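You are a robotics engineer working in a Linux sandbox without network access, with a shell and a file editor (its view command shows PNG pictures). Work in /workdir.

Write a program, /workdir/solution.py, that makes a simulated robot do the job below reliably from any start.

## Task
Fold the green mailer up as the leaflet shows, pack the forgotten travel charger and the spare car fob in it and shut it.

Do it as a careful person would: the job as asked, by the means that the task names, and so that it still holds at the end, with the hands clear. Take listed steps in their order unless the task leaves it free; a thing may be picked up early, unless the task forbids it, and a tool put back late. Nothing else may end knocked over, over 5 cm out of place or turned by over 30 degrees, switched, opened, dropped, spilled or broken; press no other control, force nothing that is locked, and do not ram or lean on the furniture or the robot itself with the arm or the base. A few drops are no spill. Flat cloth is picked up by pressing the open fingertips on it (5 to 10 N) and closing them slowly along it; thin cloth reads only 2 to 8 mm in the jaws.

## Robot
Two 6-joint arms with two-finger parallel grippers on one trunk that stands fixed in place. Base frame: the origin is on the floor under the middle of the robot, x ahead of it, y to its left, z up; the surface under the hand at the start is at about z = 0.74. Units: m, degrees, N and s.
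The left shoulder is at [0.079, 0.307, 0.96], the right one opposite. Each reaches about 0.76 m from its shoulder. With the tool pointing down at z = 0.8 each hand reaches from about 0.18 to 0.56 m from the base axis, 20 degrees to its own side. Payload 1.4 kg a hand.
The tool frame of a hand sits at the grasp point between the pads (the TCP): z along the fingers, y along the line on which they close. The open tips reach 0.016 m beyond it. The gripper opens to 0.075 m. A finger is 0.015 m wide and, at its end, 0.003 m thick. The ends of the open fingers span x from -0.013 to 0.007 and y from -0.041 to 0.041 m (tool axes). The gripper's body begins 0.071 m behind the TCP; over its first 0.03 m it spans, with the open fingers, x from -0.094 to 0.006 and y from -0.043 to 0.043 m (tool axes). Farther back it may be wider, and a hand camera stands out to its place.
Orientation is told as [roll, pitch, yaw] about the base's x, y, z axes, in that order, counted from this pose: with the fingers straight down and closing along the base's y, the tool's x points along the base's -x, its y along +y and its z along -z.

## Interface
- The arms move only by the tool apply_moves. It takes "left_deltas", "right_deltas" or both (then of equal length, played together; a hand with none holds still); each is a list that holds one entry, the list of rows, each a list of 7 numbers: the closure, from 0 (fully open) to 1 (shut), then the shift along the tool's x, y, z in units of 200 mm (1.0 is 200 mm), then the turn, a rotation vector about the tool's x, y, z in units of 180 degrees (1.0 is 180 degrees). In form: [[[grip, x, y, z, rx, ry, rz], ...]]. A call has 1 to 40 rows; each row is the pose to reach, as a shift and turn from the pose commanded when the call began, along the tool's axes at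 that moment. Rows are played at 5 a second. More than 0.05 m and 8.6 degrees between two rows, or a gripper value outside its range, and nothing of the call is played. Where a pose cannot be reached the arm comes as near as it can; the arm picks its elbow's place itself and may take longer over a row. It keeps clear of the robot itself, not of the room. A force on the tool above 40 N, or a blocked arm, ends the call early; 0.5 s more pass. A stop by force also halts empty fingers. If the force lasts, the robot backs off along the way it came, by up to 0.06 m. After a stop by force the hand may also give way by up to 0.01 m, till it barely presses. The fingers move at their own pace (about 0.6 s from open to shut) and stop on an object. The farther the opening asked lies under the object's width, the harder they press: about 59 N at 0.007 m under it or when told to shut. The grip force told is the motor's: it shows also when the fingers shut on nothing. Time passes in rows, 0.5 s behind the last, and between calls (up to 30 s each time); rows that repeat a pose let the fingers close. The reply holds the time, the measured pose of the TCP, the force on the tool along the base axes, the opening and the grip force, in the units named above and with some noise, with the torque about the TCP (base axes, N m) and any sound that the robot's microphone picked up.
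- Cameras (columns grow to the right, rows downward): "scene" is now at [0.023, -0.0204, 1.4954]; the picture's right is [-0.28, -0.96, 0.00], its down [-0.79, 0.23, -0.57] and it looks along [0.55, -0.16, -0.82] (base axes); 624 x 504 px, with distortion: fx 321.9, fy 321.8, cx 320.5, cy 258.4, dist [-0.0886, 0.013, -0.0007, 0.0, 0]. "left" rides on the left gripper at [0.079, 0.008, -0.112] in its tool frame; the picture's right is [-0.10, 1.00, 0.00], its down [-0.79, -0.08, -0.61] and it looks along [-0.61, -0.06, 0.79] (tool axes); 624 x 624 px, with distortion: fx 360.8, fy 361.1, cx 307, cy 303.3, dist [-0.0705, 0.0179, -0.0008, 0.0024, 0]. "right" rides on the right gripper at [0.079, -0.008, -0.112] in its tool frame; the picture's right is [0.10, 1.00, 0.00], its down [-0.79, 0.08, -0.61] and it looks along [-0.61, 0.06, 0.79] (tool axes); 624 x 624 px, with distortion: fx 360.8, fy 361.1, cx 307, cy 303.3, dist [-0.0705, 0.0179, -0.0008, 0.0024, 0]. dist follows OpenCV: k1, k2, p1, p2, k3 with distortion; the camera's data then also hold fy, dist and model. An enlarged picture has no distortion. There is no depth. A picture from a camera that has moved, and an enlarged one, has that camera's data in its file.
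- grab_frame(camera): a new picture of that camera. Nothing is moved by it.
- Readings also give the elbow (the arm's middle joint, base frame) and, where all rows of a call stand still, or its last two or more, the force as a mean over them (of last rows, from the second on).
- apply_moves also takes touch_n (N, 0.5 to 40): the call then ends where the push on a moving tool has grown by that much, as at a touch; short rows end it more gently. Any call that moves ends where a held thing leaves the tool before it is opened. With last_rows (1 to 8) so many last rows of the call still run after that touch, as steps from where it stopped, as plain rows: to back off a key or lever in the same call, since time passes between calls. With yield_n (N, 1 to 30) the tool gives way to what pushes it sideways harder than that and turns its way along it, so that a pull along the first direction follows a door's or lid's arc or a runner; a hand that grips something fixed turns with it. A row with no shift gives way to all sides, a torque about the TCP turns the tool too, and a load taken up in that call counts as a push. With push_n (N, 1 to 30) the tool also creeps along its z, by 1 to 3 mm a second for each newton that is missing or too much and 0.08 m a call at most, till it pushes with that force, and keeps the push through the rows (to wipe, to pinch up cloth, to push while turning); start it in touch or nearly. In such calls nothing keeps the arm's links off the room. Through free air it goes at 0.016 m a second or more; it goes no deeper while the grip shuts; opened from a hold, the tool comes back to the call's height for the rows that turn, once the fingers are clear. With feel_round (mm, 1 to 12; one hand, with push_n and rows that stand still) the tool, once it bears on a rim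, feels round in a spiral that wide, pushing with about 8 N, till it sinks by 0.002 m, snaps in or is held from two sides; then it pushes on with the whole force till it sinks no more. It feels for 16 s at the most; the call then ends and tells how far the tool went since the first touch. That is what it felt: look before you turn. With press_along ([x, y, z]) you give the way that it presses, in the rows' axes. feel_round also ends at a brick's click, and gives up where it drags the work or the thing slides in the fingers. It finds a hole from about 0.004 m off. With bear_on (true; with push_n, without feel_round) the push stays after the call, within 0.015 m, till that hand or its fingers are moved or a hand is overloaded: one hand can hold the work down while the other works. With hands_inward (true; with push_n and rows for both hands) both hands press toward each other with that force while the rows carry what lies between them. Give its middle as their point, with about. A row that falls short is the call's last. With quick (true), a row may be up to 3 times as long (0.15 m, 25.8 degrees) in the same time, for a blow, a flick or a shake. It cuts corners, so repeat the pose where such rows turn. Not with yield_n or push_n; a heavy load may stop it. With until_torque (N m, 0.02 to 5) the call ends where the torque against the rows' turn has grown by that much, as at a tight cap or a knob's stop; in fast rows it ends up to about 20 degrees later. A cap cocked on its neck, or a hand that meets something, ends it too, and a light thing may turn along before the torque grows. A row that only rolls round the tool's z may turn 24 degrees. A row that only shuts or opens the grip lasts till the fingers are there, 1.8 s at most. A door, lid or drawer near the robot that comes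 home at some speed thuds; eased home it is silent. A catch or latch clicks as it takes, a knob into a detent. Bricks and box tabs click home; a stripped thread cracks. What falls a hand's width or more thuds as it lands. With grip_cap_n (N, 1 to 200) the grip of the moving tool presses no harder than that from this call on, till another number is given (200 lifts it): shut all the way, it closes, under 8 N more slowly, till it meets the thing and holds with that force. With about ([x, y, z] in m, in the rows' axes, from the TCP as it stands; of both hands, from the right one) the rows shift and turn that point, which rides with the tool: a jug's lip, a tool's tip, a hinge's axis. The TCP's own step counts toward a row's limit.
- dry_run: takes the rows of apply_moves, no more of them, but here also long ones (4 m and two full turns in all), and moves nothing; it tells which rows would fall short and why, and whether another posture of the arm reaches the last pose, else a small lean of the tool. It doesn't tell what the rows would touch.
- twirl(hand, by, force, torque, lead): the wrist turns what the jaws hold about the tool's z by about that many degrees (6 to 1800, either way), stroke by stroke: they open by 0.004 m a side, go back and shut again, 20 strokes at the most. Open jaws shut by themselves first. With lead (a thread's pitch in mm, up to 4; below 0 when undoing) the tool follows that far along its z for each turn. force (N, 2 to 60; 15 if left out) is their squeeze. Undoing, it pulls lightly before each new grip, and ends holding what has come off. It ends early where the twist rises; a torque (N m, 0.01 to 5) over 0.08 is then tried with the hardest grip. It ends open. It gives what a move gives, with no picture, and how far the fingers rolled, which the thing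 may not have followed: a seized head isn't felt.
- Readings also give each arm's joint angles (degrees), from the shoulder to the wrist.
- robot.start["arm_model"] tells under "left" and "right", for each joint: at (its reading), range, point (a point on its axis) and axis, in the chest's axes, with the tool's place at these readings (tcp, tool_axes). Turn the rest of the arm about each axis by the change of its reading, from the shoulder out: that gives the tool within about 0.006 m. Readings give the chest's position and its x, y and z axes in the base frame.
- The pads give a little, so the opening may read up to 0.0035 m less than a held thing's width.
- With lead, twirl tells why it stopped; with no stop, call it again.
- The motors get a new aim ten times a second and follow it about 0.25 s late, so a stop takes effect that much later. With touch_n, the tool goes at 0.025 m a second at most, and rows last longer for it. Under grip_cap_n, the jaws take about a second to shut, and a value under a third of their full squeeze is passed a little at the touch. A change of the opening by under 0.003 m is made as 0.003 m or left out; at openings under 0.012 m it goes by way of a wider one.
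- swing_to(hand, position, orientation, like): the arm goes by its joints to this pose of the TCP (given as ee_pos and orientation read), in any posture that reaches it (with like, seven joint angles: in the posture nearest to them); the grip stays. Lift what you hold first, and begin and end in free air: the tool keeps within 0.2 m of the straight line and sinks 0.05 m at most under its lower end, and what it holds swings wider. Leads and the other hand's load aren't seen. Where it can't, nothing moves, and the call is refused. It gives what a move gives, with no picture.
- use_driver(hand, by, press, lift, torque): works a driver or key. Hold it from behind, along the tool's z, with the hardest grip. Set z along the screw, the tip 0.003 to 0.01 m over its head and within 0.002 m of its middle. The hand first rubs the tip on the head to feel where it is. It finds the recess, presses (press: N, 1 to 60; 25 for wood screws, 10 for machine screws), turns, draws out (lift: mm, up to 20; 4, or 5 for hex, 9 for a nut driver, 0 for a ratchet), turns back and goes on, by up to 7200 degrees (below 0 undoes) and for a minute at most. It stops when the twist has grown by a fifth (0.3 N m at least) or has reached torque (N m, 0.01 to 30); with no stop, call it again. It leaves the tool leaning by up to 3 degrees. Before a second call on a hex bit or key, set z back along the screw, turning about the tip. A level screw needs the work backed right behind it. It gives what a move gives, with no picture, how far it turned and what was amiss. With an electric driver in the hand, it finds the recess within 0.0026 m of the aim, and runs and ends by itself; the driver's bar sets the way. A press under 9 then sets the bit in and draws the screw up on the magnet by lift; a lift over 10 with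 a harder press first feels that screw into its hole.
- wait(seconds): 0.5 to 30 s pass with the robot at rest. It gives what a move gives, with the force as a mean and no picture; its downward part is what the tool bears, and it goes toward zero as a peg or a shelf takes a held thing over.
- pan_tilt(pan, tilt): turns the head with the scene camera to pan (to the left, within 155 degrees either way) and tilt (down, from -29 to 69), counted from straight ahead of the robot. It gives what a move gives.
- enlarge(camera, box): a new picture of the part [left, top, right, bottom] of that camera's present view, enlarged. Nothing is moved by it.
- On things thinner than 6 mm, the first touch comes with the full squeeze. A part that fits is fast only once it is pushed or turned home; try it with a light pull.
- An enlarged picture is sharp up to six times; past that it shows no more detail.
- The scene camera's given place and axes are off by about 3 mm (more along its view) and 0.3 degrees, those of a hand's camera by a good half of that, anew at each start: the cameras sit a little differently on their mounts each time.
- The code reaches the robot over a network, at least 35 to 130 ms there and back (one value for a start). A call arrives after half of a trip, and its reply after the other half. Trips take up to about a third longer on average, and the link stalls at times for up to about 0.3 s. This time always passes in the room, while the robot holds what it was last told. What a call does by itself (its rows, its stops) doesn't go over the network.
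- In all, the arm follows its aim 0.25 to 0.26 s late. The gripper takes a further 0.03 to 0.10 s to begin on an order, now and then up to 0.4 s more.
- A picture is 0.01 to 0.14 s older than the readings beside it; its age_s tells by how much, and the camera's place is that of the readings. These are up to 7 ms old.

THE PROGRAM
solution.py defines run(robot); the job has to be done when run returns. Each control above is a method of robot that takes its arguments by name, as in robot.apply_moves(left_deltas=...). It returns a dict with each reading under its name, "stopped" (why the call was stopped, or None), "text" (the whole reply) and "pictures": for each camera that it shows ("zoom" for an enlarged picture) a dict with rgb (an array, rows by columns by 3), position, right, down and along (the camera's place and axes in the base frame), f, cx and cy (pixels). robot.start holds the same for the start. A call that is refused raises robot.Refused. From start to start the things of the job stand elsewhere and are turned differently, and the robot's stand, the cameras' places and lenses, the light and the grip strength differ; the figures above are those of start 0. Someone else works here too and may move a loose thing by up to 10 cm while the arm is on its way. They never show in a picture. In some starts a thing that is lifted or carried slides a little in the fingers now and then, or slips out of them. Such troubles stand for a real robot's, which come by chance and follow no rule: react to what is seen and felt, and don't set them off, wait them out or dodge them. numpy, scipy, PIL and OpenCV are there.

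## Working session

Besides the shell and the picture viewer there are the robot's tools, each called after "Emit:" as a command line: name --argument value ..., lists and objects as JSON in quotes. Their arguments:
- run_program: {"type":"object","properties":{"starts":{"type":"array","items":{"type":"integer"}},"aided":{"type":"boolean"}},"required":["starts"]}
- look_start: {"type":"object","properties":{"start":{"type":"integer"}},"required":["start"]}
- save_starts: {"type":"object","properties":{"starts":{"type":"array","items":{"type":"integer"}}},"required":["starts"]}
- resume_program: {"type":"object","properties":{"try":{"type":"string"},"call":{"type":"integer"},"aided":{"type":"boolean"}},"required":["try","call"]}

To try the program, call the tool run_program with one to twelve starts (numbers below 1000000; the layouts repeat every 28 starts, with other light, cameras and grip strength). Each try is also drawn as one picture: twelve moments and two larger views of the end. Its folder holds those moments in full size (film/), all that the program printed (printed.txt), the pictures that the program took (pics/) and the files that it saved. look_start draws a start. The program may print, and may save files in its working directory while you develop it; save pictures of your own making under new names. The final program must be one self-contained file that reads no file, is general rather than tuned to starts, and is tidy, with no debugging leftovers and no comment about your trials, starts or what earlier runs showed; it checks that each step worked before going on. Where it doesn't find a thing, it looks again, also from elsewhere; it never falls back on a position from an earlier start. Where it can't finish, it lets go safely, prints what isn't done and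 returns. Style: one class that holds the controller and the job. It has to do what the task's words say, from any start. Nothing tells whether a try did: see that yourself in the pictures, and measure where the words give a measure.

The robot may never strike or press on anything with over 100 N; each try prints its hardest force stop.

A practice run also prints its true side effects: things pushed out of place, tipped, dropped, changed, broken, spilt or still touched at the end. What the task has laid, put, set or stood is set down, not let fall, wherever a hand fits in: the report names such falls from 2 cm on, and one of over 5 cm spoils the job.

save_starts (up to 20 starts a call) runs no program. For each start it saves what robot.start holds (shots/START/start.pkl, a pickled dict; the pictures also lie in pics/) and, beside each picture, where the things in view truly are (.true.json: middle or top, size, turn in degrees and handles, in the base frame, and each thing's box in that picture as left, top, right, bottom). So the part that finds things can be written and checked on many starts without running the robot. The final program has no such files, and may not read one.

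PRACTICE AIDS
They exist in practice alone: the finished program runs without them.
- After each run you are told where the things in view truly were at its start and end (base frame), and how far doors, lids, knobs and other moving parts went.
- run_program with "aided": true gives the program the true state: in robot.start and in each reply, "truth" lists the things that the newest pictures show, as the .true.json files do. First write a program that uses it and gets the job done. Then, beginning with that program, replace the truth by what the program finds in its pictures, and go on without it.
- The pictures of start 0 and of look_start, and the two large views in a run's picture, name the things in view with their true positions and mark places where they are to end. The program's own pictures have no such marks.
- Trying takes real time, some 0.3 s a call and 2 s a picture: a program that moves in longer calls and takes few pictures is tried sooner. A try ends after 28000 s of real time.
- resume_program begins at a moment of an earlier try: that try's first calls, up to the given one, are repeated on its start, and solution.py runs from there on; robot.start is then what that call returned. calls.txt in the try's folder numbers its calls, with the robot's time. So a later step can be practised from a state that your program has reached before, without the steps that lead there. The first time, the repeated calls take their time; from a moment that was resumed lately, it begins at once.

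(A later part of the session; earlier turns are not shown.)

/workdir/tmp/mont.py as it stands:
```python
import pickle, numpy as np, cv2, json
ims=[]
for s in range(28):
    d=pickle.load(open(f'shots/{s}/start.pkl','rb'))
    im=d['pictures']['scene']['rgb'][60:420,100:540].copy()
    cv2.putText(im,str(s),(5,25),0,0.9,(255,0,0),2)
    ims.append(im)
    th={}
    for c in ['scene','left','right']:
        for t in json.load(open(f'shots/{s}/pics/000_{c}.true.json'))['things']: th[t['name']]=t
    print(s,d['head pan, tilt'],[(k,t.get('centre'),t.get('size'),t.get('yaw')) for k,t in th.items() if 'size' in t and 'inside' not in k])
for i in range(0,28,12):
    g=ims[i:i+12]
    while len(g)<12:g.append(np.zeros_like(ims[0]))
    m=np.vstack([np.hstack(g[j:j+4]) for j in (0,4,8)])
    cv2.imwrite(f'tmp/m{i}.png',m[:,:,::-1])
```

```bash
cd /workdir; cat dev/lib.py dev/kin.py dev/exp.py
```

```text
import numpy as np, cv2, pickle, time, os
from scipy.spatial.transform import Rotation as Rot, Slerp
R0=np.diag([-1.,1,-1])
def rpy(r,p,y): return Rot.from_euler('xyz',[r,p,y],degrees=True).as_matrix()@R0
def torpy(R): return Rot.from_matrix(R@R0).as_euler('xyz',degrees=True)
def rv(v): return Rot.from_rotvec(v).as_matrix()
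def logR(R): return Rot.from_matrix(R).as_rotvec()
def rx(a): return rv([np.radians(a),0,0])
def ry(a): return rv([0,np.radians(a),0])
def rz(a): return rv([0,0,np.radians(a)])
A=lambda *a: np.array(a,float)
np.set_printoptions(precision=4,suppress=True,linewidth=200)
class Bot:
    def __init__(s,robot,cmd=None):
        s.r=robot; s.last=robot.start; s.log=[]; s.t0=time.time(); s.n=0
        s.cmd={h:[*s.pose(h),0.0 if s.last[h+'_grip_width']>0.05 else 1.0] for h in('left','right')}
        if cmd: s.cmd=cmd
    def pose(s,h): return np.array(s.last[h+'_ee_pos']),rpy(*s.last[h+'_orientation'])
    def call(s,name,**kw):
        r=getattr(s.r,name)(**kw); s.n+=1
        if 'left_ee_pos' in r: s.last=r
        s.log.append(dict(n=s.n,name=name,kw=kw,r=r,state={k:v for k,v in s.last.items() if k not in('pictures',)},cmd={h:[np.copy(x) for x in c] for h,c in s.cmd.items()},wall=time.time()-s.t0))
        return r
    def save(s): pickle.dump(s.log,open('log.pkl','wb'))
    def interp(s,paths,v,w):
        n=max(len(p) for p in paths.values()); out={h:[] for h in paths}; cur={h:s.cmd[h] for h in paths}
        for i in range(n):
            nx={}
            for h,p in paths.items():
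                q=list(p[min(i,len(p)-1)]); q+= [None]*(3-len(q))
                nx[h]=[cur[h][j] if q[j] is None else q[j] for j in range(3)]
            k=max(max(np.linalg.norm(nx[h][0]-cur[h][0])/(v/5),np.degrees(np.linalg.norm(logR(cur[h][1].T@nx[h][1])))/(w/5)) for h in paths)
            k=max(1,int(np.ceil(k-1e-6)))
            for h in paths:
                d=logR(cur[h][1].T@nx[h][1])
                for j in range(1,k+1): out[h].append([cur[h][0]+(nx[h][0]-cur[h][0])*j/k,cur[h][1]@rv(d*j/k),nx[h][2]])
            cur=nx
        return out
    def move(s,left=None,right=None,v=0.15,w=40,**kw):
        paths={h:p for h,p in(('left',left),('right',right)) if p}
        rows=s.interp(paths,v,w); n=len(next(iter(rows.values())))
        for i in range(0,n,40):
            a={}
            for h in paths:
                p0,Rr,_=s.cmd[h]
                a[h+'_deltas']=[[[float(g),*map(float,Rr.T@(p-p0)/0.2),*map(float,logR(Rr.T@R)/np.pi)] for p,R,g in rows[h][i:i+40]]]
                s.cmd[h]=rows[h][i:i+40][-1]
            r=s.call('apply_moves',**a,**kw)
            if r['stopped']:
                print('  STOP',r['stopped'])
                for h in paths: s.cmd[h]=[*s.pose(h),s.cmd[h][2]]
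                break
        return r
    def rep(s,tag,hands=('left','right')):
        for h in hands:
            p,R=s.pose(h); c=s.cmd[h]
            print(f"[{s.n} t={s.last['t']} w={time.time()-s.t0:.0f}] {tag} {h[0]} p",np.round(p*1000,1),'err',np.round((p-c[0])*1000,1),np.round(np.degrees(logR(R@c[1].T)),1),'F',s.last[h+'_ft_force'],'g',s.last[h+'_grip_width'])
    def grab(s,cam): 
        r=s.call('grab_frame',camera=cam); s.truth=r.get('truth'); return r['pictures'][cam]
    def zoom(s,P,half,cam=None):
        c=cam or s.scene; x,y=project(c,np.array(P))
        h=half*c['f']/((np.array(P)-c['position'])@c['along'])
        box=[int(max(0,x-h*1.24)),int(max(0,y-h)),int(min(624,x+h*1.24)),int(min(504,y+h))]
        r=s.call('enlarge',camera='scene',box=box); s.truth=r.get('truth'); return r['pictures']['zoom']
def project(c,P):
    d=P-np.array(c['position']); z=d@c['along']; x=d@c['right']/z; y=d@c['down']/z
    if 'dist' in c:
        k1,k2,p1,p2,k3=c['dist']; r2=x*x+y*y; k=1+k1*r2+k2*r2*r2+k3*r2**3
        x,y=x*k+2*p1*x*y+p2*(r2+2*x*x),y*k+p1*(r2+2*y*y)+2*p2*x*y
    return np.stack([c['cx']+c['f']*x,c['cy']+c.get('fy',c['f'])*y],-1)
import numpy as np
from lib import *
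IDX=[0,1,3,4,5,6]
def rodr(a,t):
    K=np.array([[0,-a[2],a[1]],[a[2],0,-a[0]],[-a[1],a[0],0]]); return np.eye(3)+np.sin(t)*K+(1-np.cos(t))*K@K
class Kin:
    def __init__(s,start,h):
        m=start['arm_model'][h]; C=np.array(start['chest axes']).T; c=np.array(start['chest position'])
        s.q0=np.radians(np.array(m['at'])[IDX]); s.lim=np.radians(np.array(m['range'])[IDX]); s.lim[2,1]=np.radians(168)
        s.pt=np.array(m['point'])[IDX]@C.T+c; s.ax=np.array(m['axis'])[IDX]@C.T; s.ax/=np.linalg.norm(s.ax,axis=1)[:,None]
        s.p=C@m['tcp']+c; s.R=Rot.from_matrix(C@np.array(m['tool_axes']).T).as_matrix()
    def fk(s,q,full=False):
        R=np.eye(3); t=np.zeros(3); P=[];W=[]
        for i in range(6):
            P.append(R@s.pt[i]+t); W.append(R@s.ax[i])
            Ri=rodr(s.ax[i],q[i]-s.q0[i]); t=t+R@(s.pt[i]-Ri@s.pt[i]); R=R@Ri
        p=R@s.p+t; R=R@s.R
        if not full: return p,R
        P=np.array(P);W=np.array(W)
        return p,R,np.vstack([np.cross(W,p-P).T,W.T]),P,W
    def ik(s,p,R,q=None,it=40):
        q=np.array(s.q0 if q is None else q,float)
        for _ in range(it):
            pp,RR,J,_,_=s.fk(q,True); e=np.r_[p-pp,0.2*logR(R@RR.T)]
            if np.linalg.norm(e)<1e-5: break
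            J=J*np.array([1,1,1,.2,.2,.2])[:,None]
            d=np.linalg.solve(J.T@J+1e-5*np.eye(6),J.T@e); q=q+d*min(1,0.4/np.abs(d).max())
        return q,np.linalg.norm(e)
    def margin(s,q): return np.degrees(np.minimum(q-s.lim[:,0],s.lim[:,1]-q))
def joints(r,h): return np.radians(np.array(r[h+'_joint angles'])[IDX])
from blank import *; from kin import *
H=('left','right'); TIP=0.016; TAB=0.74; STIFF=A(75,75,70,10.5,11,10)
def unit(v): v=np.array(v,float); return v/np.linalg.norm(v)
def frame(z,x):
    z=unit(z); x=unit(np.array(x,float)-z*(np.array(x)@z)); return np.c_[x,np.cross(z,x),z]
def lean(t,az,x):
    t=np.radians(t); az=np.radians(az); return frame((-np.sin(t)*np.cos(az),-np.sin(t)*np.sin(az),-np.cos(t)),x)
SHORT={'right front ear':'RFE','left front ear':'LFE','right back ear':'RBE','left back ear':'LBE','front wall':'F','back wall':'B','lid':'L','tuck flap':'T','right lid wing':'RW','left lid wing':'LW','right outer wall':'RO','right wall top':'RT','right inner wall':'RI','left outer wall':'LO','left wall top':'LT','left inner wall':'LI'}
class Stop(Exception): pass
class Exp(Bot):
    def __init__(s,robot,key,resume=None):
        Bot.__init__(s,robot); s.key=key; st=pickle.load(open(f'/workdir/shots/{key}/start.pkl','rb'))
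        s.K={h:Kin(st,h) for h in H}; s.z={h:np.zeros(12) for h in H}; s.ang={}; s.off={h:np.zeros(3) for h in H}; s.box=None; s.upd(robot.start)
        f=f'/workdir/dev/cal{key}.pkl'
        if os.path.exists(f): s.z=pickle.load(open(f,'rb'))
        s.q={h:joints(s.last,h) for h in H}; s.fake=isinstance(robot,Fake)
        s.fix()
        if resume:
            import glob
            l=[l for l in pickle.load(open(glob.glob(f'/workdir/runs/{resume[0]}*/log.pkl')[0],'rb')) if l['n']==resume[1]][0]
            s.cmd=l['cmd']; s.n=resume[1]; s.last=l['state']; s.upd(l['r']); s.fix(); s.q={h:joints(s.last,h) for h in H}
            if s.fake: robot.st=dict(l['state']); robot.P={h:tuple(s.cmd[h][:2]) for h in H}; robot.q=dict(s.q)
    def upd(s,r):
        s.seen={}
        for t in r.get('truth',[]):
            if t['name']=='green mailer': s.box=A(*t['centre'][:2],np.radians(t['yaw'])); s.boxz=t['centre'][2]; s.tilt=t['tilt']
            elif t['name'][13:] in SHORT: s.seen[SHORT[t['name'][13:]]]=t['now']
        s.ang.update(s.seen)
    def fix(s): s.B=np.array(s.box); s.RB=rz(np.degrees(s.B[2])); s.oB=A(s.B[0],s.B[1],TAB)
    def call(s,name,**kw):
        r=Bot.call(s,name,**kw); s.upd(r)
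        for x in r.get('text','').split('\n'):
            if any(w in x for w in('reach','sound','click','thud','crack','heard')): print('  !!',x)
        if name=='apply_moves' and not getattr(s,'fake',0) and ('out of reach' in r['text'] or (r['stopped'] and not kw.get('touch_n'))): print(r['stopped']); s.say('FAIL'); raise Stop
        return r
    def corr(s,h,q):
        return s.K[h].fk(q,True)[2]@s.z[h][:6]
    def true(s,h,pt=(0,0,TIP)):
        p,R=s.pose(h); x=s.corr(h,joints(s.last,h)); R=rv(x[3:])@R
        return s.RB.T@(p+x[:3]+R@np.array(pt)-s.oB)*1000-s.off[h],s.RB.T@R
    def tocmd(s,h,P,R,pt,F=None):
        R=s.RB@R; c=s.oB+s.RB@(np.array(P)+s.off[h])/1000; p=c-R@np.array(pt)
        q,e=s.K[h].ik(p,R,s.q[h]); x=s.corr(h,q); p=p-x[:3]; R=rv(-x[3:])@R
        q,e=s.K[h].ik(p,R,q); s.q[h]=q
        if F is not None:
            F=s.RB@np.array(F,float); q=q+s.K[h].fk(q,True)[2].T@np.r_[F,np.cross(R@np.array(pt),F)]/STIFF; p,R=s.K[h].fk(q)
        m=s.K[h].margin(q)
        if e>1e-3 or m.min()<1: print('  IK?',h,np.round(P),np.degrees(q).round(0),e)
        return p,R
    def go(s,left=None,right=None,**kw):
        a={}
        for h,path in(('left',left),('right',right)):
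            if path:
                a[h]=[]
                for w in path:
                    P,R,g=w[:3]; pt=w[3] if len(w)>3 and w[3] is not None else (0,0,TIP); a[h].append((*s.tocmd(h,P,R,pt,w[4] if len(w)>4 else None),g))
                s.__dict__.setdefault('want',{})[h]=(np.array(P,float),pt)
        return s.move(**a,**kw)
    def zero(s,h,axis=2):
        P,pt=s.want[h]
        if not s.fake: s.off[h][axis]+=s.true(h,pt)[0][axis]-P[axis]
    def say(s,tag,hands=H):
        o=f"[{s.n} t{s.last['t']:.0f} w{time.time()-s.t0:.0f}] {tag} "
        for h in hands:
            if h in getattr(s,'want',{}):
                P,pt=s.want[h]; t,_=s.true(h,pt); o+=f"{h[0]}{np.round(t,0).astype(int).tolist()} e{np.round(t-P,0).astype(int).tolist()} F{np.round(s.RB.T@s.last[h+'_ft_force']).astype(int).tolist()} "
        d=s.RB.T@A(*(s.box[:2]-s.B[:2]),0)*1000
        o+=f"| box{d[:2].round(0).astype(int).tolist()}{np.degrees(s.box[2]-s.B[2]):.0f}"+(f" tilt{s.tilt}" if s.tilt else '')+' '+' '.join(f'{k}{v:.0f}' for k,v in sorted(s.seen.items()) if abs(v)>=1)
        print(o.replace(', ',','))
    def calibrate(s):
        park={'left':(A(.3,.35,.95),rpy(0,0,0),1),'right':(A(.3,-.35,.95),rpy(0,0,0),1)}; D={h:[] for h in H}
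        views=[((.38,.14,.84),(0,0,-30)),((.40,.14,.84),(0,0,-90)),((.38,.16,.84),(-35,0,0)),((.42,.12,.86),(0,-25,-40)),((.32,.12,.84),(0,0,10))]
        for P,o in views:
            s.move(left=[(A(*P),rpy(*o),1)]*3,right=[(A(P[0],-P[1],P[2]),rpy(-o[0],o[1],-o[2]),1)]*3)
            for h in H:
                c=s.grab(h); pm,Rm=s.pose(h); x,E,n=fit_hand(c,pm,s.B)
                D[h].append((c,s.K[h].fk(joints(s.last,h),True)[2],pm,Rm,*E,x))
        s.solve(D)
    def solve(s,D):
        for h in H:
            sig=np.r_[[.03]*6,[.0015]*3,[.003]*3]
            def cor(z,d): return d[1]@z[:6]+np.r_[d[3]@z[6:9],d[3]@z[9:]]
            F=lambda y: np.concatenate([((d[7]-cor(y*sig,d))/np.r_[[.001]*3,[.004]*3]) for d in D[h]]+[y])
            r=least_squares(F,np.zeros(12),loss='soft_l1'); s.z[h]=r.x*sig
            print(h,np.degrees(s.z[h][:6]).round(1),(s.z[h][6:9]*1000).round(1),[len(d[4]) for d in D[h]],'res',np.abs(r.fun[:-12]).reshape(-1,6).mean(0).round(1))
        pickle.dump(s.z,open(f'/workdir/dev/cal{s.key}.pkl','wb'))
class Fake:
    fake=True
    def __init__(s,key):
        import json
        s.start=pickle.load(open(f'/workdir/shots/{key}/start.pkl','rb')); s.start['truth']=json.load(open(f'/workdir/shots/{key}/pics/000_scene.true.json'))['things']
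        s.st=dict(s.start); s.K={h:Kin(s.start,h) for h in H}; s.P={h:(np.array(s.st[h+'_ee_pos']),rpy(*s.st[h+'_orientation'])) for h in H}; s.q={h:joints(s.st,h) for h in H}; s.trace=[]
    def apply_moves(s,**kw):
        s.st=dict(s.st,text='')
        for h in H:
            if h+'_deltas' in kw:
                p0,R=s.P[h]; bad=None
                for row in kw[h+'_deltas'][0]:
                    p=p0+R@row[1:4]*.2; Rr=R@rv(np.array(row[4:])*np.pi); s.q[h],e=s.K[h].ik(p,Rr,s.q[h]); m=s.K[h].margin(s.q[h])
                    if e>1e-3 or m.min()<1: bad=(h,p.round(3),np.degrees(s.q[h]).round(0))
                if bad: s.st['text']+=f'out of reach {bad}\n'
                s.P[h]=(p,Rr); s.st[h+'_ee_pos']=p; s.st[h+'_orientation']=torpy(Rr); s.st[h+'_joint angles']=np.insert(np.degrees(s.q[h]),2,0); n=len(kw[h+'_deltas'][0])
        s.st['t']+=n*.2+.55
        return s.st
    def __getattr__(s,k): return lambda **kw: dict(s.st,text='',pictures={**s.start['pictures'],'zoom':s.start['pictures']['scene']})

def main(body,key=4,resume=None):
    def run(robot):
        b=Exp(robot,key,resume)
        try: b.scene=b.grab('scene'); body(b)
        except Stop: pass
        finally:
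            if not b.fake: b.save()
    return run
```

```bash
cd /workdir; cat dev/prim.py dev/model.py dev/blank.py dev/mont.py
```

```text
from exp import *
Z=A(0,0,1); OTHER={'left':'right','right':'left'}; SG={'left':-1,'right':1}
def d2(a): return A(np.cos(np.radians(a)),np.sin(np.radians(a)),0)
def tool(cam,tau=0,n=None,sig=0):
    """camera toward azimuth cam; lean tau toward azimuth n; lean sig toward the camera"""
    R=frame((0,0,-1),d2(cam)); R=rv(np.cross(Z,d2(cam))*np.radians(sig))@R
    return R if n is None else rv(np.cross(Z,d2(n))*np.radians(tau))@R
def hold(b,h,u,v,R,N=12,up=40):
    b.go(**{h:[((u,v,up),R,1),((u,v,12),R,1)]}); b.go(**{h:[((u,v,3),R,1),((u,v,3),R,1,None,(0,0,-N))]},v=.08)
def edge_lift(b,h,E,n,cam,r,top,sig=0,rad=5,tan=1.5,k=0.,log=True):
    E=A(*E,0); N=d2(n); R=lambda t: tool(cam,t,n,sig); pt=(.005 if sig>3 else 0,.0375*np.sign(R(0)[:,1]@N),TIP)
    W=lambda P,t=10,F=None:(P,R(t),0,pt,F); G=lambda p,**kw: b.go(**{h:p},**kw)
    G([W(E+8*N+30*Z)])
    G([W(E+8*N+6*Z),W(E+8*N,F=-2*Z)],v=.06); b.say('down',[h]); b.zero(h)
    G([W(E+8*N,F=-.8*Z),W(E,F=-.8*Z-1.5*N),W(E,F=-.5*Z-rad*N)],v=.05); b.say('edge',[h])
    def arc(a,F=True):
        t=np.radians(a); e=N*np.cos(t)+Z*np.sin(t); return W(E+r*(e-N),10-k*a,-rad*e+tan*min(1,a/20)*(Z*np.cos(t)-N*np.sin(t)))
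    aa=np.linspace(0,top,7)
    for i in (0,2,4): G([arc(a) for a in aa[i+1:i+3]],v=.06); b.say('lift%d'%aa[i+2],[h])
    G([arc(a) for a in aa[4:1:-1]]+[W(E+10*N+20*Z)],v=.08); b.say('let go',[h])
    return R,pt
def pry(b,h,E,n,cam,top,sig=0,press=24,cap=10,step=9):
    E=A(*E,0); N=d2(n); R=lambda t: tool(cam,t,n,sig); sb=np.sign(R(0)[:,1]@N); x=.005 if sig>3 else 0
    PB=lambda w=.075:(x,sb*w/2,TIP); PA=lambda w=.075:(x,-sb*(w/2+.0015),TIP); G=lambda p,**kw: b.go(**{h:p},**kw)
    W=lambda P,t=10,F=None:(P,R(t),0,PB(),F)
    G([W(E+7*N+30*Z)])
    G([W(E+7*N+6*Z),W(E+7*N,F=-2*Z)],v=.06); b.say('down',[h]); b.zero(h)
    G([W(E+7*N,F=-.8*Z),W(E-2*N,F=-.8*Z-1*N)],v=.05); b.say('edge',[h])
    E=b.true(h,PB())[0]*A(1,1,0); Pa=E-76.5*N+3*Z
    G([W(E,3,-1.5*Z),(Pa,R(3),0,PA(),-press*Z)],v=.08); b.say('press',[h]); print(b.true(h,PB())[0].round(1))
    G([(Pa,R(3),1,PA(),-press*Z)]*3,grip_cap_n=cap)
    for t in np.r_[0,np.arange(step,top+1,step)]:
        w=b.last[h+'_grip_width']
        if t: G([(Pa,R(-t),1,PA(w),-press*Z)],w=20)
        b.say(f'roll{t}',[h]); w=b.last[h+'_grip_width']; print(b.true(h,PB(w))[0].round(1),w,b.last[h+'_grip_force'])
        if w<.04: raise Stop
    G([(Pa,R(-12),1,PA(w),-press*Z)],w=30)
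    G([(Pa,R(-12),0,PA(w),-press*Z/2)]*2+[(Pa+20*Z+4*N,R(-12),0,PA())]); b.say('let go',[h])
def front_arc(b,a,F=True,u=60,sig=25,tau=20):
    N=d2(-90); t=np.radians(a); e=N*np.cos(t)+Z*np.sin(t); tg=Z*np.cos(t)-N*np.sin(t); c=np.interp(a,[12,30,70],[9,12,22])
    up=e if a+tau>90 else N*np.sin(np.radians(tau))+Z*np.cos(np.radians(tau)); R=tool(0,tau,-90,sig)
    return (A(u,-57.5,1.5)+67*e-1.5*tg-c*up,R,0,(.005,.0375*np.sign(R[:,1]@N),TIP),(np.interp(a,[12,25],[0,2.5])*tg-np.interp(a,[30,55],[4,0])*e) if F else None)
def front_arc(b,a,F=True,u=32,sig=33,tau=20):
    N=d2(-90); t=np.radians(a); e=N*np.cos(t)+Z*np.sin(t); tg=Z*np.cos(t)-N*np.sin(t); c=np.interp(a,[12,70,100],[9,10,18])
    R=tool(0,tau,-90,sig); up=e if a+tau>90 else N*np.sin(np.radians(tau))+Z*np.cos(np.radians(tau))
    return (A(u,-57.5,1.5)+67*e-1.5*tg-c*up,R,0,(.005,.0375*np.sign(R[:,1]@N),TIP),(np.interp(a,[12,25],[0,2.5])*tg-np.interp(a,[25,55],[2.5,0])*e) if F else None)
from exp import *
def mir(p): return [(-u,v) for u,v in p][::-1]
def flipv(p): return [(u,-v) for u,v in p][::-1]
def sym(p): return p+mir(p)
EAR=[(93,60.5),(142.5,60.5),(145.8,64),(145.8,107.5),(121,121),(93,122.5)]
WING=[(84.8,126.5),(95,127.5),(105,132),(115,139.5),(125,150),(134,161),(142.3,173.5),(142.3,208.5),(84.8,228.5)]
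PAN={'0':(None,None,None,sym([(96.2,-57.5),(96.2,57.5)])),
 'F':('0',(0,-57.5),(0,-1),sym([(93,-124.5),(93,-57.5)])),'B':('0',(0,57.5),(0,1),sym([(93,57.5),(93,124.6)])),
 'L':('B',(0,124.6),(0,1),sym([(84.8,124.6),(84.8,236.3)])),'T':('L',(0,236.3),(0,1),sym([(80,236.3)]+arc((60,276),20,0,90,4)))}
for S,k in(('R',1),('L',-1)):
    m=(lambda p:p) if k>0 else mir
    PAN[S+'FE']=('F',(93*k,0),(k,0),m(flipv(EAR))); PAN[S+'BE']=('B',(93*k,0),(k,0),m(EAR)); PAN[S+'W']=('L',(84.8*k,0),(k,0),m(WING))
    PAN[S+'O']=('0',(96.2*k,0),(k,0),m([(96.2,-58.5),(163.3,-58.5),(163.3,58.5),(96.2,58.5)]))
    PAN[S+'T']=(S+'O',(163.3*k,0),(k,0),m([(163.3,-54.7),(170.2,-54.7),(170.2,54.7),(163.3,54.7)]))
    PAN[S+'I']=(S+'T',(170.2*k,0),(k,0),m([(170.2,-54.7),(234.5,-51.5),(234.5,51.5),(170.2,54.7)]))
def frames(ang):
    T={}
    for n,(par,p,o,_) in PAN.items():
        if par is None: T[n]=(np.eye(3),np.zeros(3)); continue
        R=rv(np.cross(A(*o,0),[0,0,1])*np.radians(ang.get(n,0))); p=A(*p,1.5); Rp,tp=T[par]; T[n]=(Rp@R,Rp@(p-R@p)+tp)
    return T
def at(ang,n,u,v,z=0): R,t=frames(ang)[n]; return R@A(u,v,z)+t
def hand_pts(w):
    P=[];L=[]
    for sg in(1,-1):
        for s_ in np.arange(0,88,4.):
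            for x in np.linspace(-5-min(s_,65),6,int(4+s_/6)):
                for y in(0,np.interp(s_,[0,30,75],[3,7,25])): P.append((x,sg*(w/2+y),16-s_)); L.append('tip' if s_<10 else 'fin')
    for x in np.linspace(-94,6,12):
        for y in np.linspace(-43,43,10):
            for z in(-71,-86,-101): P.append((x,y,z)); L.append('body')
    for a in np.arange(0,6.28,.4):
        for z in np.arange(-230,-100,12): P.append((-45+32*np.cos(a),32*np.sin(a),z)); L.append('wrist')
    for x in np.arange(6,70,8): P.append((x,0,-105)); L.append('stick')
    for x in(64,79,94):
        for y in(-20,0,20):
            for z in(-100,-128): P.append((x,y,z)); L.append('cam')
    return np.array(P),np.array(L)
def poly_d(poly,Q):
    a=np.array(poly,float); e=np.roll(a,-1,0)-a; d=Q[:,None]-a; t=np.clip((d*e).sum(-1)/(e*e).sum(-1),0,1)
    dist=np.linalg.norm(d-t[...,None]*e,axis=-1).min(1); c=e[:,0]*d[...,1]-e[:,1]*d[...,0]
    return np.where((c>=0).all(1)|(c<=0).all(1),0,dist)
def cloud(W,w=None):
    P,R,g=W[:3]; pt=W[3] if len(W)>3 and W[3] is not None else (0,0,TIP); X,L=hand_pts(75*(1-g) if w is None else w)
    return np.array(P)+(X-np.array(pt)*1000)@R.T,L
def clear(W,ang,lim=8,w=None):
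    X,L=cloud(W,w); o=[]
    for n,(R,t) in frames(ang).items():
        Y=(X-t)@R; d=np.hypot(poly_d(PAN[n][3],Y[:,:2]),Y[:,2]-1.5)-1.5
        for part in('tip','fin','body','wrist','stick','cam'):
            m=d[L==part].min()
            if m<lim: o.append(f'{n}/{part}:{m:.0f}')
    i=X[:,2].argmin()
    if L[i]!='tip' and X[i,2]<lim: o.append(f'table/{L[i]}:{X[i,2]:.0f}')
    return ' '.join(o)
_st=pickle.load(open('/workdir/shots/4/start.pkl','rb')); _K={h:Kin(_st,h) for h in H}
def reach(h,W,xc,yc=0,yaw=-90):
    P,R,g=W[:3]; pt=W[3] if len(W)>3 and W[3] is not None else (0,0,TIP); RB=rz(yaw); R=RB@R; p=A(xc,yc,TAB)+RB@np.array(P)/1000-R@np.array(pt)
    q,e=_K[h].ik(p,R,it=80); m=_K[h].margin(q); X=A(xc,yc,TAB)+cloud(W)[0]@RB.T/1000; near=X[(X[:,2]<.90),0].min()
    return ('far' if e>1e-3 else f'j{m.argmin()}:{m.min():.0f}')+(f' near{near:.3f}' if near<.17 else '')
import numpy as np, cv2
from lib import *
from scipy.ndimage import map_coordinates
from scipy.optimize import least_squares
T=0.003
def arc(c,r,a0,a1,n): return [(c[0]+r*np.cos(a),c[1]+r*np.sin(a)) for a in np.radians(np.linspace(a0,a1,n))]
HALF=arc((0,-124.5),10.5,90,0,5)+[(93,-124.5),(93,-122.5),(121,-121),(145.8,-107.5),(145.8,-64),(142.5,-60.5),(96,-60.5),(96,-58.5),(163.3,-58.5),(163.3,-54.7),(234.5,-51.5),(234.5,51.5),(163.3,54.7),(163.3,58.5),(96,58.5),(96,60.5),(142.5,60.5),(145.8,64),(145.8,107.5),(121,121),(93,122.5),(93,124.6),(85.5,124.6),(85.5,126.5),(95,127.5),(105,132),(115,139.5),(125,150),(134,161),(142.3,173.5),(142.3,208.5),(85.5,228.5),(85.5,236.3),(80,236.3)]+arc((60,276),20,0,90,6)
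OUT=np.array(HALF+[(-u,v) for u,v in HALF[::-1]][:-1])/1000
def green(rgb):
    a=rgb.astype('f4')+4; return (a[...,1]-a[...,0])/(a[...,1]+a[...,0])
def samples(poly,step):
    P=[];N=[]
    for a,b in zip(poly,np.roll(poly,-1,0)):
        L=np.linalg.norm(b-a)
        if L<0.006: continue
        n=max(1,int((L-0.004)/step)); d=(b-a)/L
        for t in (np.arange(n)+.5)/n: P.append(a+d*(0.002+t*(L-0.004))); N.append([d[1],-d[0]])
    return np.array(P),np.array(N)
SP,SN=samples(OUT,0.004)
keep=~((np.abs(np.abs(SP[:,1])-.0595)<.002)&(np.abs(SP[:,0])<.148))
SP,SN=SP[keep],SN[keep]
def moved(c,x,about=None):
    c=dict(c); R=rv(x[3:]); p=np.array(c['position']); o=p if about is None else about
    c['position']=o+R@(p-o)+x[:3]
    for k in('right','down','along'): c[k]=R@c[k]
    return c
def world(pose,uv,z):
    a=pose[2]; return np.c_[pose[0]+np.cos(a)*uv[:,0]-np.sin(a)*uv[:,1],pose[1]+np.sin(a)*uv[:,0]+np.cos(a)*uv[:,1],np.broadcast_to(z,len(uv))]
def find_edges(g,c,pose,rng,thr=0.08):
    P=world(pose,SP,0.743); Q=world(pose,SP+SN*0.001,0.743)
    a=project(c,P); t=project(c,world(pose,SP+SN[:,::-1]*[-.001,.001],0.743))-a
    n=np.c_[t[:,1],-t[:,0]]; n/=np.linalg.norm(n,axis=1)[:,None]; n*=np.sign(np.sum(n*(project(c,Q)-a),1))[:,None]
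    s=np.arange(-rng,rng+.1,0.5); X=a[:,None]+n[:,None]*s[None,:,None]
    v=map_coordinates(g,[X[...,1],X[...,0]],order=1,cval=np.nan)
    d=v[:,:-4]-v[:,4:]; d=np.nan_to_num(d); i=d.argmax(1); k=np.arange(len(a))
    w=np.clip(d-0.6*d.max(1,keepdims=True),0,None)*(np.abs(np.arange(d.shape[1])-i[:,None])<4)
    off=(w*s[2:-2]).sum(1)/(w.sum(1)+1e-9)
    ok=(d[k,i]>thr)&((P-c['position'])@c['along']>0.03)&(np.abs(off)<rng-2)
    return a+n*off[:,None],n,ok
def green(rgb):
    a=cv2.GaussianBlur(rgb.astype('f4'),(0,0),.7)+4; m=np.maximum(a[...,0],a[...,2]*.95); return (a[...,1]-m)/(a[...,1]+m)
def rays(c,px):
    px=np.asarray(px,float).reshape(-1,1,2)
    Kc=np.array([[c['f'],0,c['cx']],[0,c.get('fy',c['f']),c['cy']],[0,0,1]])
    n=cv2.undistortPoints(px,Kc,np.array(c.get('dist',np.zeros(5)),float))[:,0]
    return n[:,:1]*c['right']+n[:,1:]*c['down']+c['along']
_m=np.zeros((700,700),'u1'); cv2.fillPoly(_m,[np.round((OUT*1000+[350,250])*16).astype('i4')],1,shift=4)
SDF=cv2.distanceTransform(1-_m,cv2.DIST_L2,5)-cv2.distanceTransform(_m,cv2.DIST_L2,5)
def sdf(pose,P):
    d=P[:,:2]-pose[:2]; c,s=np.cos(pose[2]),np.sin(pose[2])
    return map_coordinates(SDF,[(c*d[:,1]-s*d[:,0])*1000+250,(c*d[:,0]+s*d[:,1])*1000+350],order=1,mode='nearest')
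def rim(c):
    g=green(c['rgb']); m=cv2.morphologyEx((g>.08).astype('u1'),cv2.MORPH_OPEN,np.ones((3,3)))
    m=cv2.morphologyEx(m,cv2.MORPH_CLOSE,np.ones((5,5)))
    lum=cv2.blur(c['rgb'][...,0].astype('f4'),(3,3)); out=cv2.dilate(lum,np.ones((7,7)))
    cs=[k[:,0] for k in cv2.findContours(m,cv2.RETR_EXTERNAL,cv2.CHAIN_APPROX_NONE)[0] if cv2.contourArea(k)>1500]
    if not cs: return np.zeros((0,2))
    p=np.vstack(cs)[::4]; h,w=m.shape
    p=p[(p[:,0]>3)&(p[:,1]>3)&(p[:,0]<w-4)&(p[:,1]<h-4)]
    return p[out[p[:,1],p[:,0]]>1.7*np.median(lum[m>0])]
def fit_hand(c,pm,pose,x0=np.zeros(6)):
    d=rays(c,rim(c)); o=np.array(c['position']); pose=np.array(pose); best=None
    def f(x):
        R=rv(x[3:]); oo=pm+R@(o-pm)+x[:3]; dd=d@R.T; P=oo+dd*((.743-oo[2])/np.minimum(dd[:,2],-.05))[:,None]
        return np.r_[sdf(pose,P),x*[300,300,300,30,30,30]]
    x=x0
    for sc in(12,5,2): x=least_squares(f,x,loss='cauchy',f_scale=sc,x_scale=[.001]*3+[.005]*3).x
    g=green(c['rgb']); P3=world(pose,SP,.743)
    for rng in (6,4,4):
        e,n,ok=find_edges(g,moved(c,x,pm),pose,rng)
        f2=lambda x: np.r_[np.sum((project(moved(c,x,pm),P3[ok])-e[ok])*n[ok],1),x*[30,30,30,3,3,3]]
        x=least_squares(f2,x,loss='cauchy',f_scale=rng/8).x
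    return x,(e[ok],n[ok],P3[ok]),(np.abs(f2(x)[:-6])<.7).sum()
import sys,glob,cv2,numpy as np
# mont.py run pattern cols size [first last]
run=sorted(glob.glob(f'/workdir/runs/{sys.argv[1]}*'))[-1]; fs=sorted(sum([glob.glob(f'{run}/pics/*{p}.png') for p in sys.argv[2].split(',')],[])); cols=int(sys.argv[3]); W=int(sys.argv[4])
if len(sys.argv)>5: fs=[f for f in fs if int(sys.argv[5])<=int(f.split('/')[-1].split('_')[0])<=int(sys.argv[6])]
ims=[]
for f in fs:
    i=cv2.imread(f); i=(255*(i/255.)**.8).astype('u1'); h=int(W*504/624); k=min(W/i.shape[1],h/i.shape[0]); i=cv2.resize(i,None,fx=k,fy=k,interpolation=cv2.INTER_AREA)
    o=np.zeros((h+1,W+1,3),'u1'); o[:i.shape[0],:i.shape[1]]=i; cv2.putText(o,f.split('/')[-1].split('_')[0],(3,18),0,.6,(0,0,255),2); ims.append(o)
while len(ims)%cols: ims.append(0*ims[0])
cv2.imwrite('/workdir/tmp/a.png',np.vstack([np.hstack(ims[i:i+cols]) for i in range(0,len(ims),cols)])); print(len(fs))
```

```bash
cd /workdir; ls runs pics start0 start0/pics tmp; cat tmp/w2.py; ls runs/025_start4 runs/025_start4/pics runs/025_start4/film; cat shots/4/pics/000_scene.true.json | head -c 5000
```

```text
pics:

runs:
003_start1
004_start1
005_start1
006_start4
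007_start4
008_start4
009_start4
010_start4
011_start4
012_start4
013_start4
014_start4
015_start4
016_start4
017_start4
018_start4
019_start4
020_start4
021_start4
022_start4
023_start4
024_start4
025_start4

start0:
pics

start0/pics:
000_left.json
000_left.png
000_right.json
000_right.png
000_scene.json
000_scene.png

tmp:
a.png
blank.png
d1.py
geo.py
leaf.png
m0.png
m12.png
m24.png
mont.py
r1.py
rect.png
t1.py
t2.py
t3.py
t4.py
t5.py
t6.py
t7.py
w1.py
w2.py
import sys; sys.path.insert(0,'/workdir/dev')
from prim import *; from model import *
for xc in (.36,.39,.42,.44):
    print(xc,[(sig,[reach('right',((69,90,3),tool(-90,t,0,sig),0,(0,-.039,TIP)),xc) for t in (10,-15,-24)]) for sig in (10,20,30)])
for th,az,u,r,E in ((0,-45,135,40,15),(8,-45,110,45,40),(25,-40,95,45,45),(40,-25,85,48,40),(55,-10,80,50,30),(75,-5,78,50,15),(90,0,75,50,0),(115,0,75,50,0),(140,0,75,50,0)):
    ang=dict(F=84,B=th,RBE=E); P=at(ang,'B',u,57.5+r,-4); P[2]=max(P[2],4); W=(P,tool(az-90,58,az),1)
    print(th,[reach('right',W,xc) for xc in(.36,.39,.42,.44)],clear(W,ang))
runs/025_start4:
calls.txt
film
film.png
log.pkl
pics
printed.txt
solution.py

runs/025_start4/film:
00_21s.png
01_21s.png
02_26s.png
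03_26s.png
04_31s.png
05_37s.png
06_47s.png
07_53s.png
08_58s.png
09_58s.png
10_69s.png
11_72s.png

runs/025_start4/pics:
018_zoom.json
018_zoom.png
019_scene.json
019_scene.png
040_zoom.json
040_zoom.png
{"time_s": 0.0, "things": [{"name": "green mailer", "centre": [0.38, -0.023, 0.741], "size": [0.192, 0.115, 0.003], "yaw": -94.0, "tilt": 0, "foot_top_z": [0.74, 0.743], "box": [234, 249, 326, 312]}, {"name": "forgotten travel charger", "centre": [0.517, 0.191, 0.75], "size": [0.05, 0.042, 0.02], "yaw": -83.0, "tilt": 0, "foot_top_z": [0.74, 0.76], "box": [166, 238, 191, 261]}, {"name": "green mailer inside", "top": [0.384, -0.023, 0.743], "size": [0.148, 0.088], "yaw": -94.0}, {"name": "spare car fob", "centre": [0.415, -0.405, 0.748], "size": [0.074, 0.036, 0.017], "yaw": -149.0, "tilt": 0, "foot_top_z": [0.74, 0.757], "box": [414, 217, 443, 235]}, {"name": "green mailer right inner wall", "centre": [0.367, -0.226, 0.741], "handles": [[0.366, -0.251, 0.741]], "moves": "turns", "axis": [-1.0, 0.06, 0.0], "pivot": [0.369, -0.193, 0.741], "now": 0.0, "shut_open": [90.0, 0.0], "box": [346, 241, 385, 286]}, {"name": "green mailer right wall top", "centre": [0.37, -0.19, 0.741], "moves": "turns", "axis": [-1.0, 0.06, 0.0], "pivot": [0.37, -0.186, 0.741], "now": 0.0, "shut_open": [90.0, 0.0], "box": [344, 245, 358, 287]}, {"name": "green mailer right outer wall", "centre": [0.372, -0.153, 0.741], "moves": "turns", "axis": [-1.0, 0.06, 0.0], "pivot": [0.374, -0.119, 0.741], "now": -0.0, "shut_open": [90.0, 0.0], "box": [316, 244, 356, 294]}, {"name": "green mailer right front ear", "centre": [0.283, -0.136, 0.741], "handles": [[0.286, -0.156, 0.741]], "moves": "turns", "axis": [-1.0, 0.06, 0.0], "pivot": [0.283, -0.11, 0.741], "now": -0.0, "shut_open": [90.0, 0.0], "box": [325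, 291, 354, 321]}, {"name": "green mailer right back ear", "centre": [0.462, -0.147, 0.741], "handles": [[0.457, -0.167, 0.741]], "moves": "turns", "axis": [-1.0, 0.06, 0.0], "pivot": [0.466, -0.122, 0.741], "now": 0.0, "shut_open": [90.0, 0.0], "box": [308, 226, 335, 249]}, {"name": "green mailer front wall", "centre": [0.29, -0.017, 0.741], "moves": "turns", "axis": [0.06, 1.0, 0.0], "pivot": [0.323, -0.02, 0.741], "now": 0.0, "shut_open": [90.0, 0.0], "box": [241, 293, 332, 340]}, {"name": "green mailer right lid wing", "centre": [0.553, -0.144, 0.741], "handles": [[0.563, -0.17, 0.741]], "moves": "turns", "axis": [-1.0, 0.06, 0.0], "pivot": [0.553, -0.119, 0.741], "now": 0.0, "shut_open": [90.0, 0.0], "box": [297, 194, 324, 226]}, {"name": "green mailer back wall", "centre": [0.471, -0.029, 0.741], "moves": "turns", "axis": [-0.06, -1.0, 0.0], "pivot": [0.438, -0.027, 0.741], "now": -0.0, "shut_open": [90.0, 0.0], "box": [233, 226, 314, 265]}, {"name": "green mailer left inner wall", "centre": [0.393, 0.18, 0.741], "handles": [[0.395, 0.205, 0.741]], "moves": "turns", "axis": [1.0, -0.06, 0.0], "pivot": [0.391, 0.147, 0.741], "now": 0.0, "shut_open": [90.0, 0.0], "box": [174, 272, 206, 321]}, {"name": "green mailer lid", "centre": [0.56, -0.035, 0.741], "moves": "turns", "axis": [-0.06, -1.0, 0.0], "pivot": [0.504, -0.031, 0.741], "now": -0.0, "shut_open": [90.0, 0.0], "box": [231, 192, 306, 240]}, {"name": "green mailer left wall top", "centre": [0.391, 0.143, 0.741], "moves": "turns", "axis": [1.0, -0.06, 0.0], "pivot": [0.391, 0.14, 0.741], "now": 0.0, "shut_open": [90.0, 0.0], "box": [203, 271, 209, 317]}, {"name": "green mailer left front ear", "centre": [0.298, 0.101, 0.741], "handles": [[0.303, 0.12, 0.741]], "moves": "turns", "axis": [1.0, -0.06, 0.0], "pivot":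 [0.295, 0.075, 0.741], "now": -0.0, "shut_open": [90.0, 0.0], "box": [217, 312, 244, 341]}]}
```

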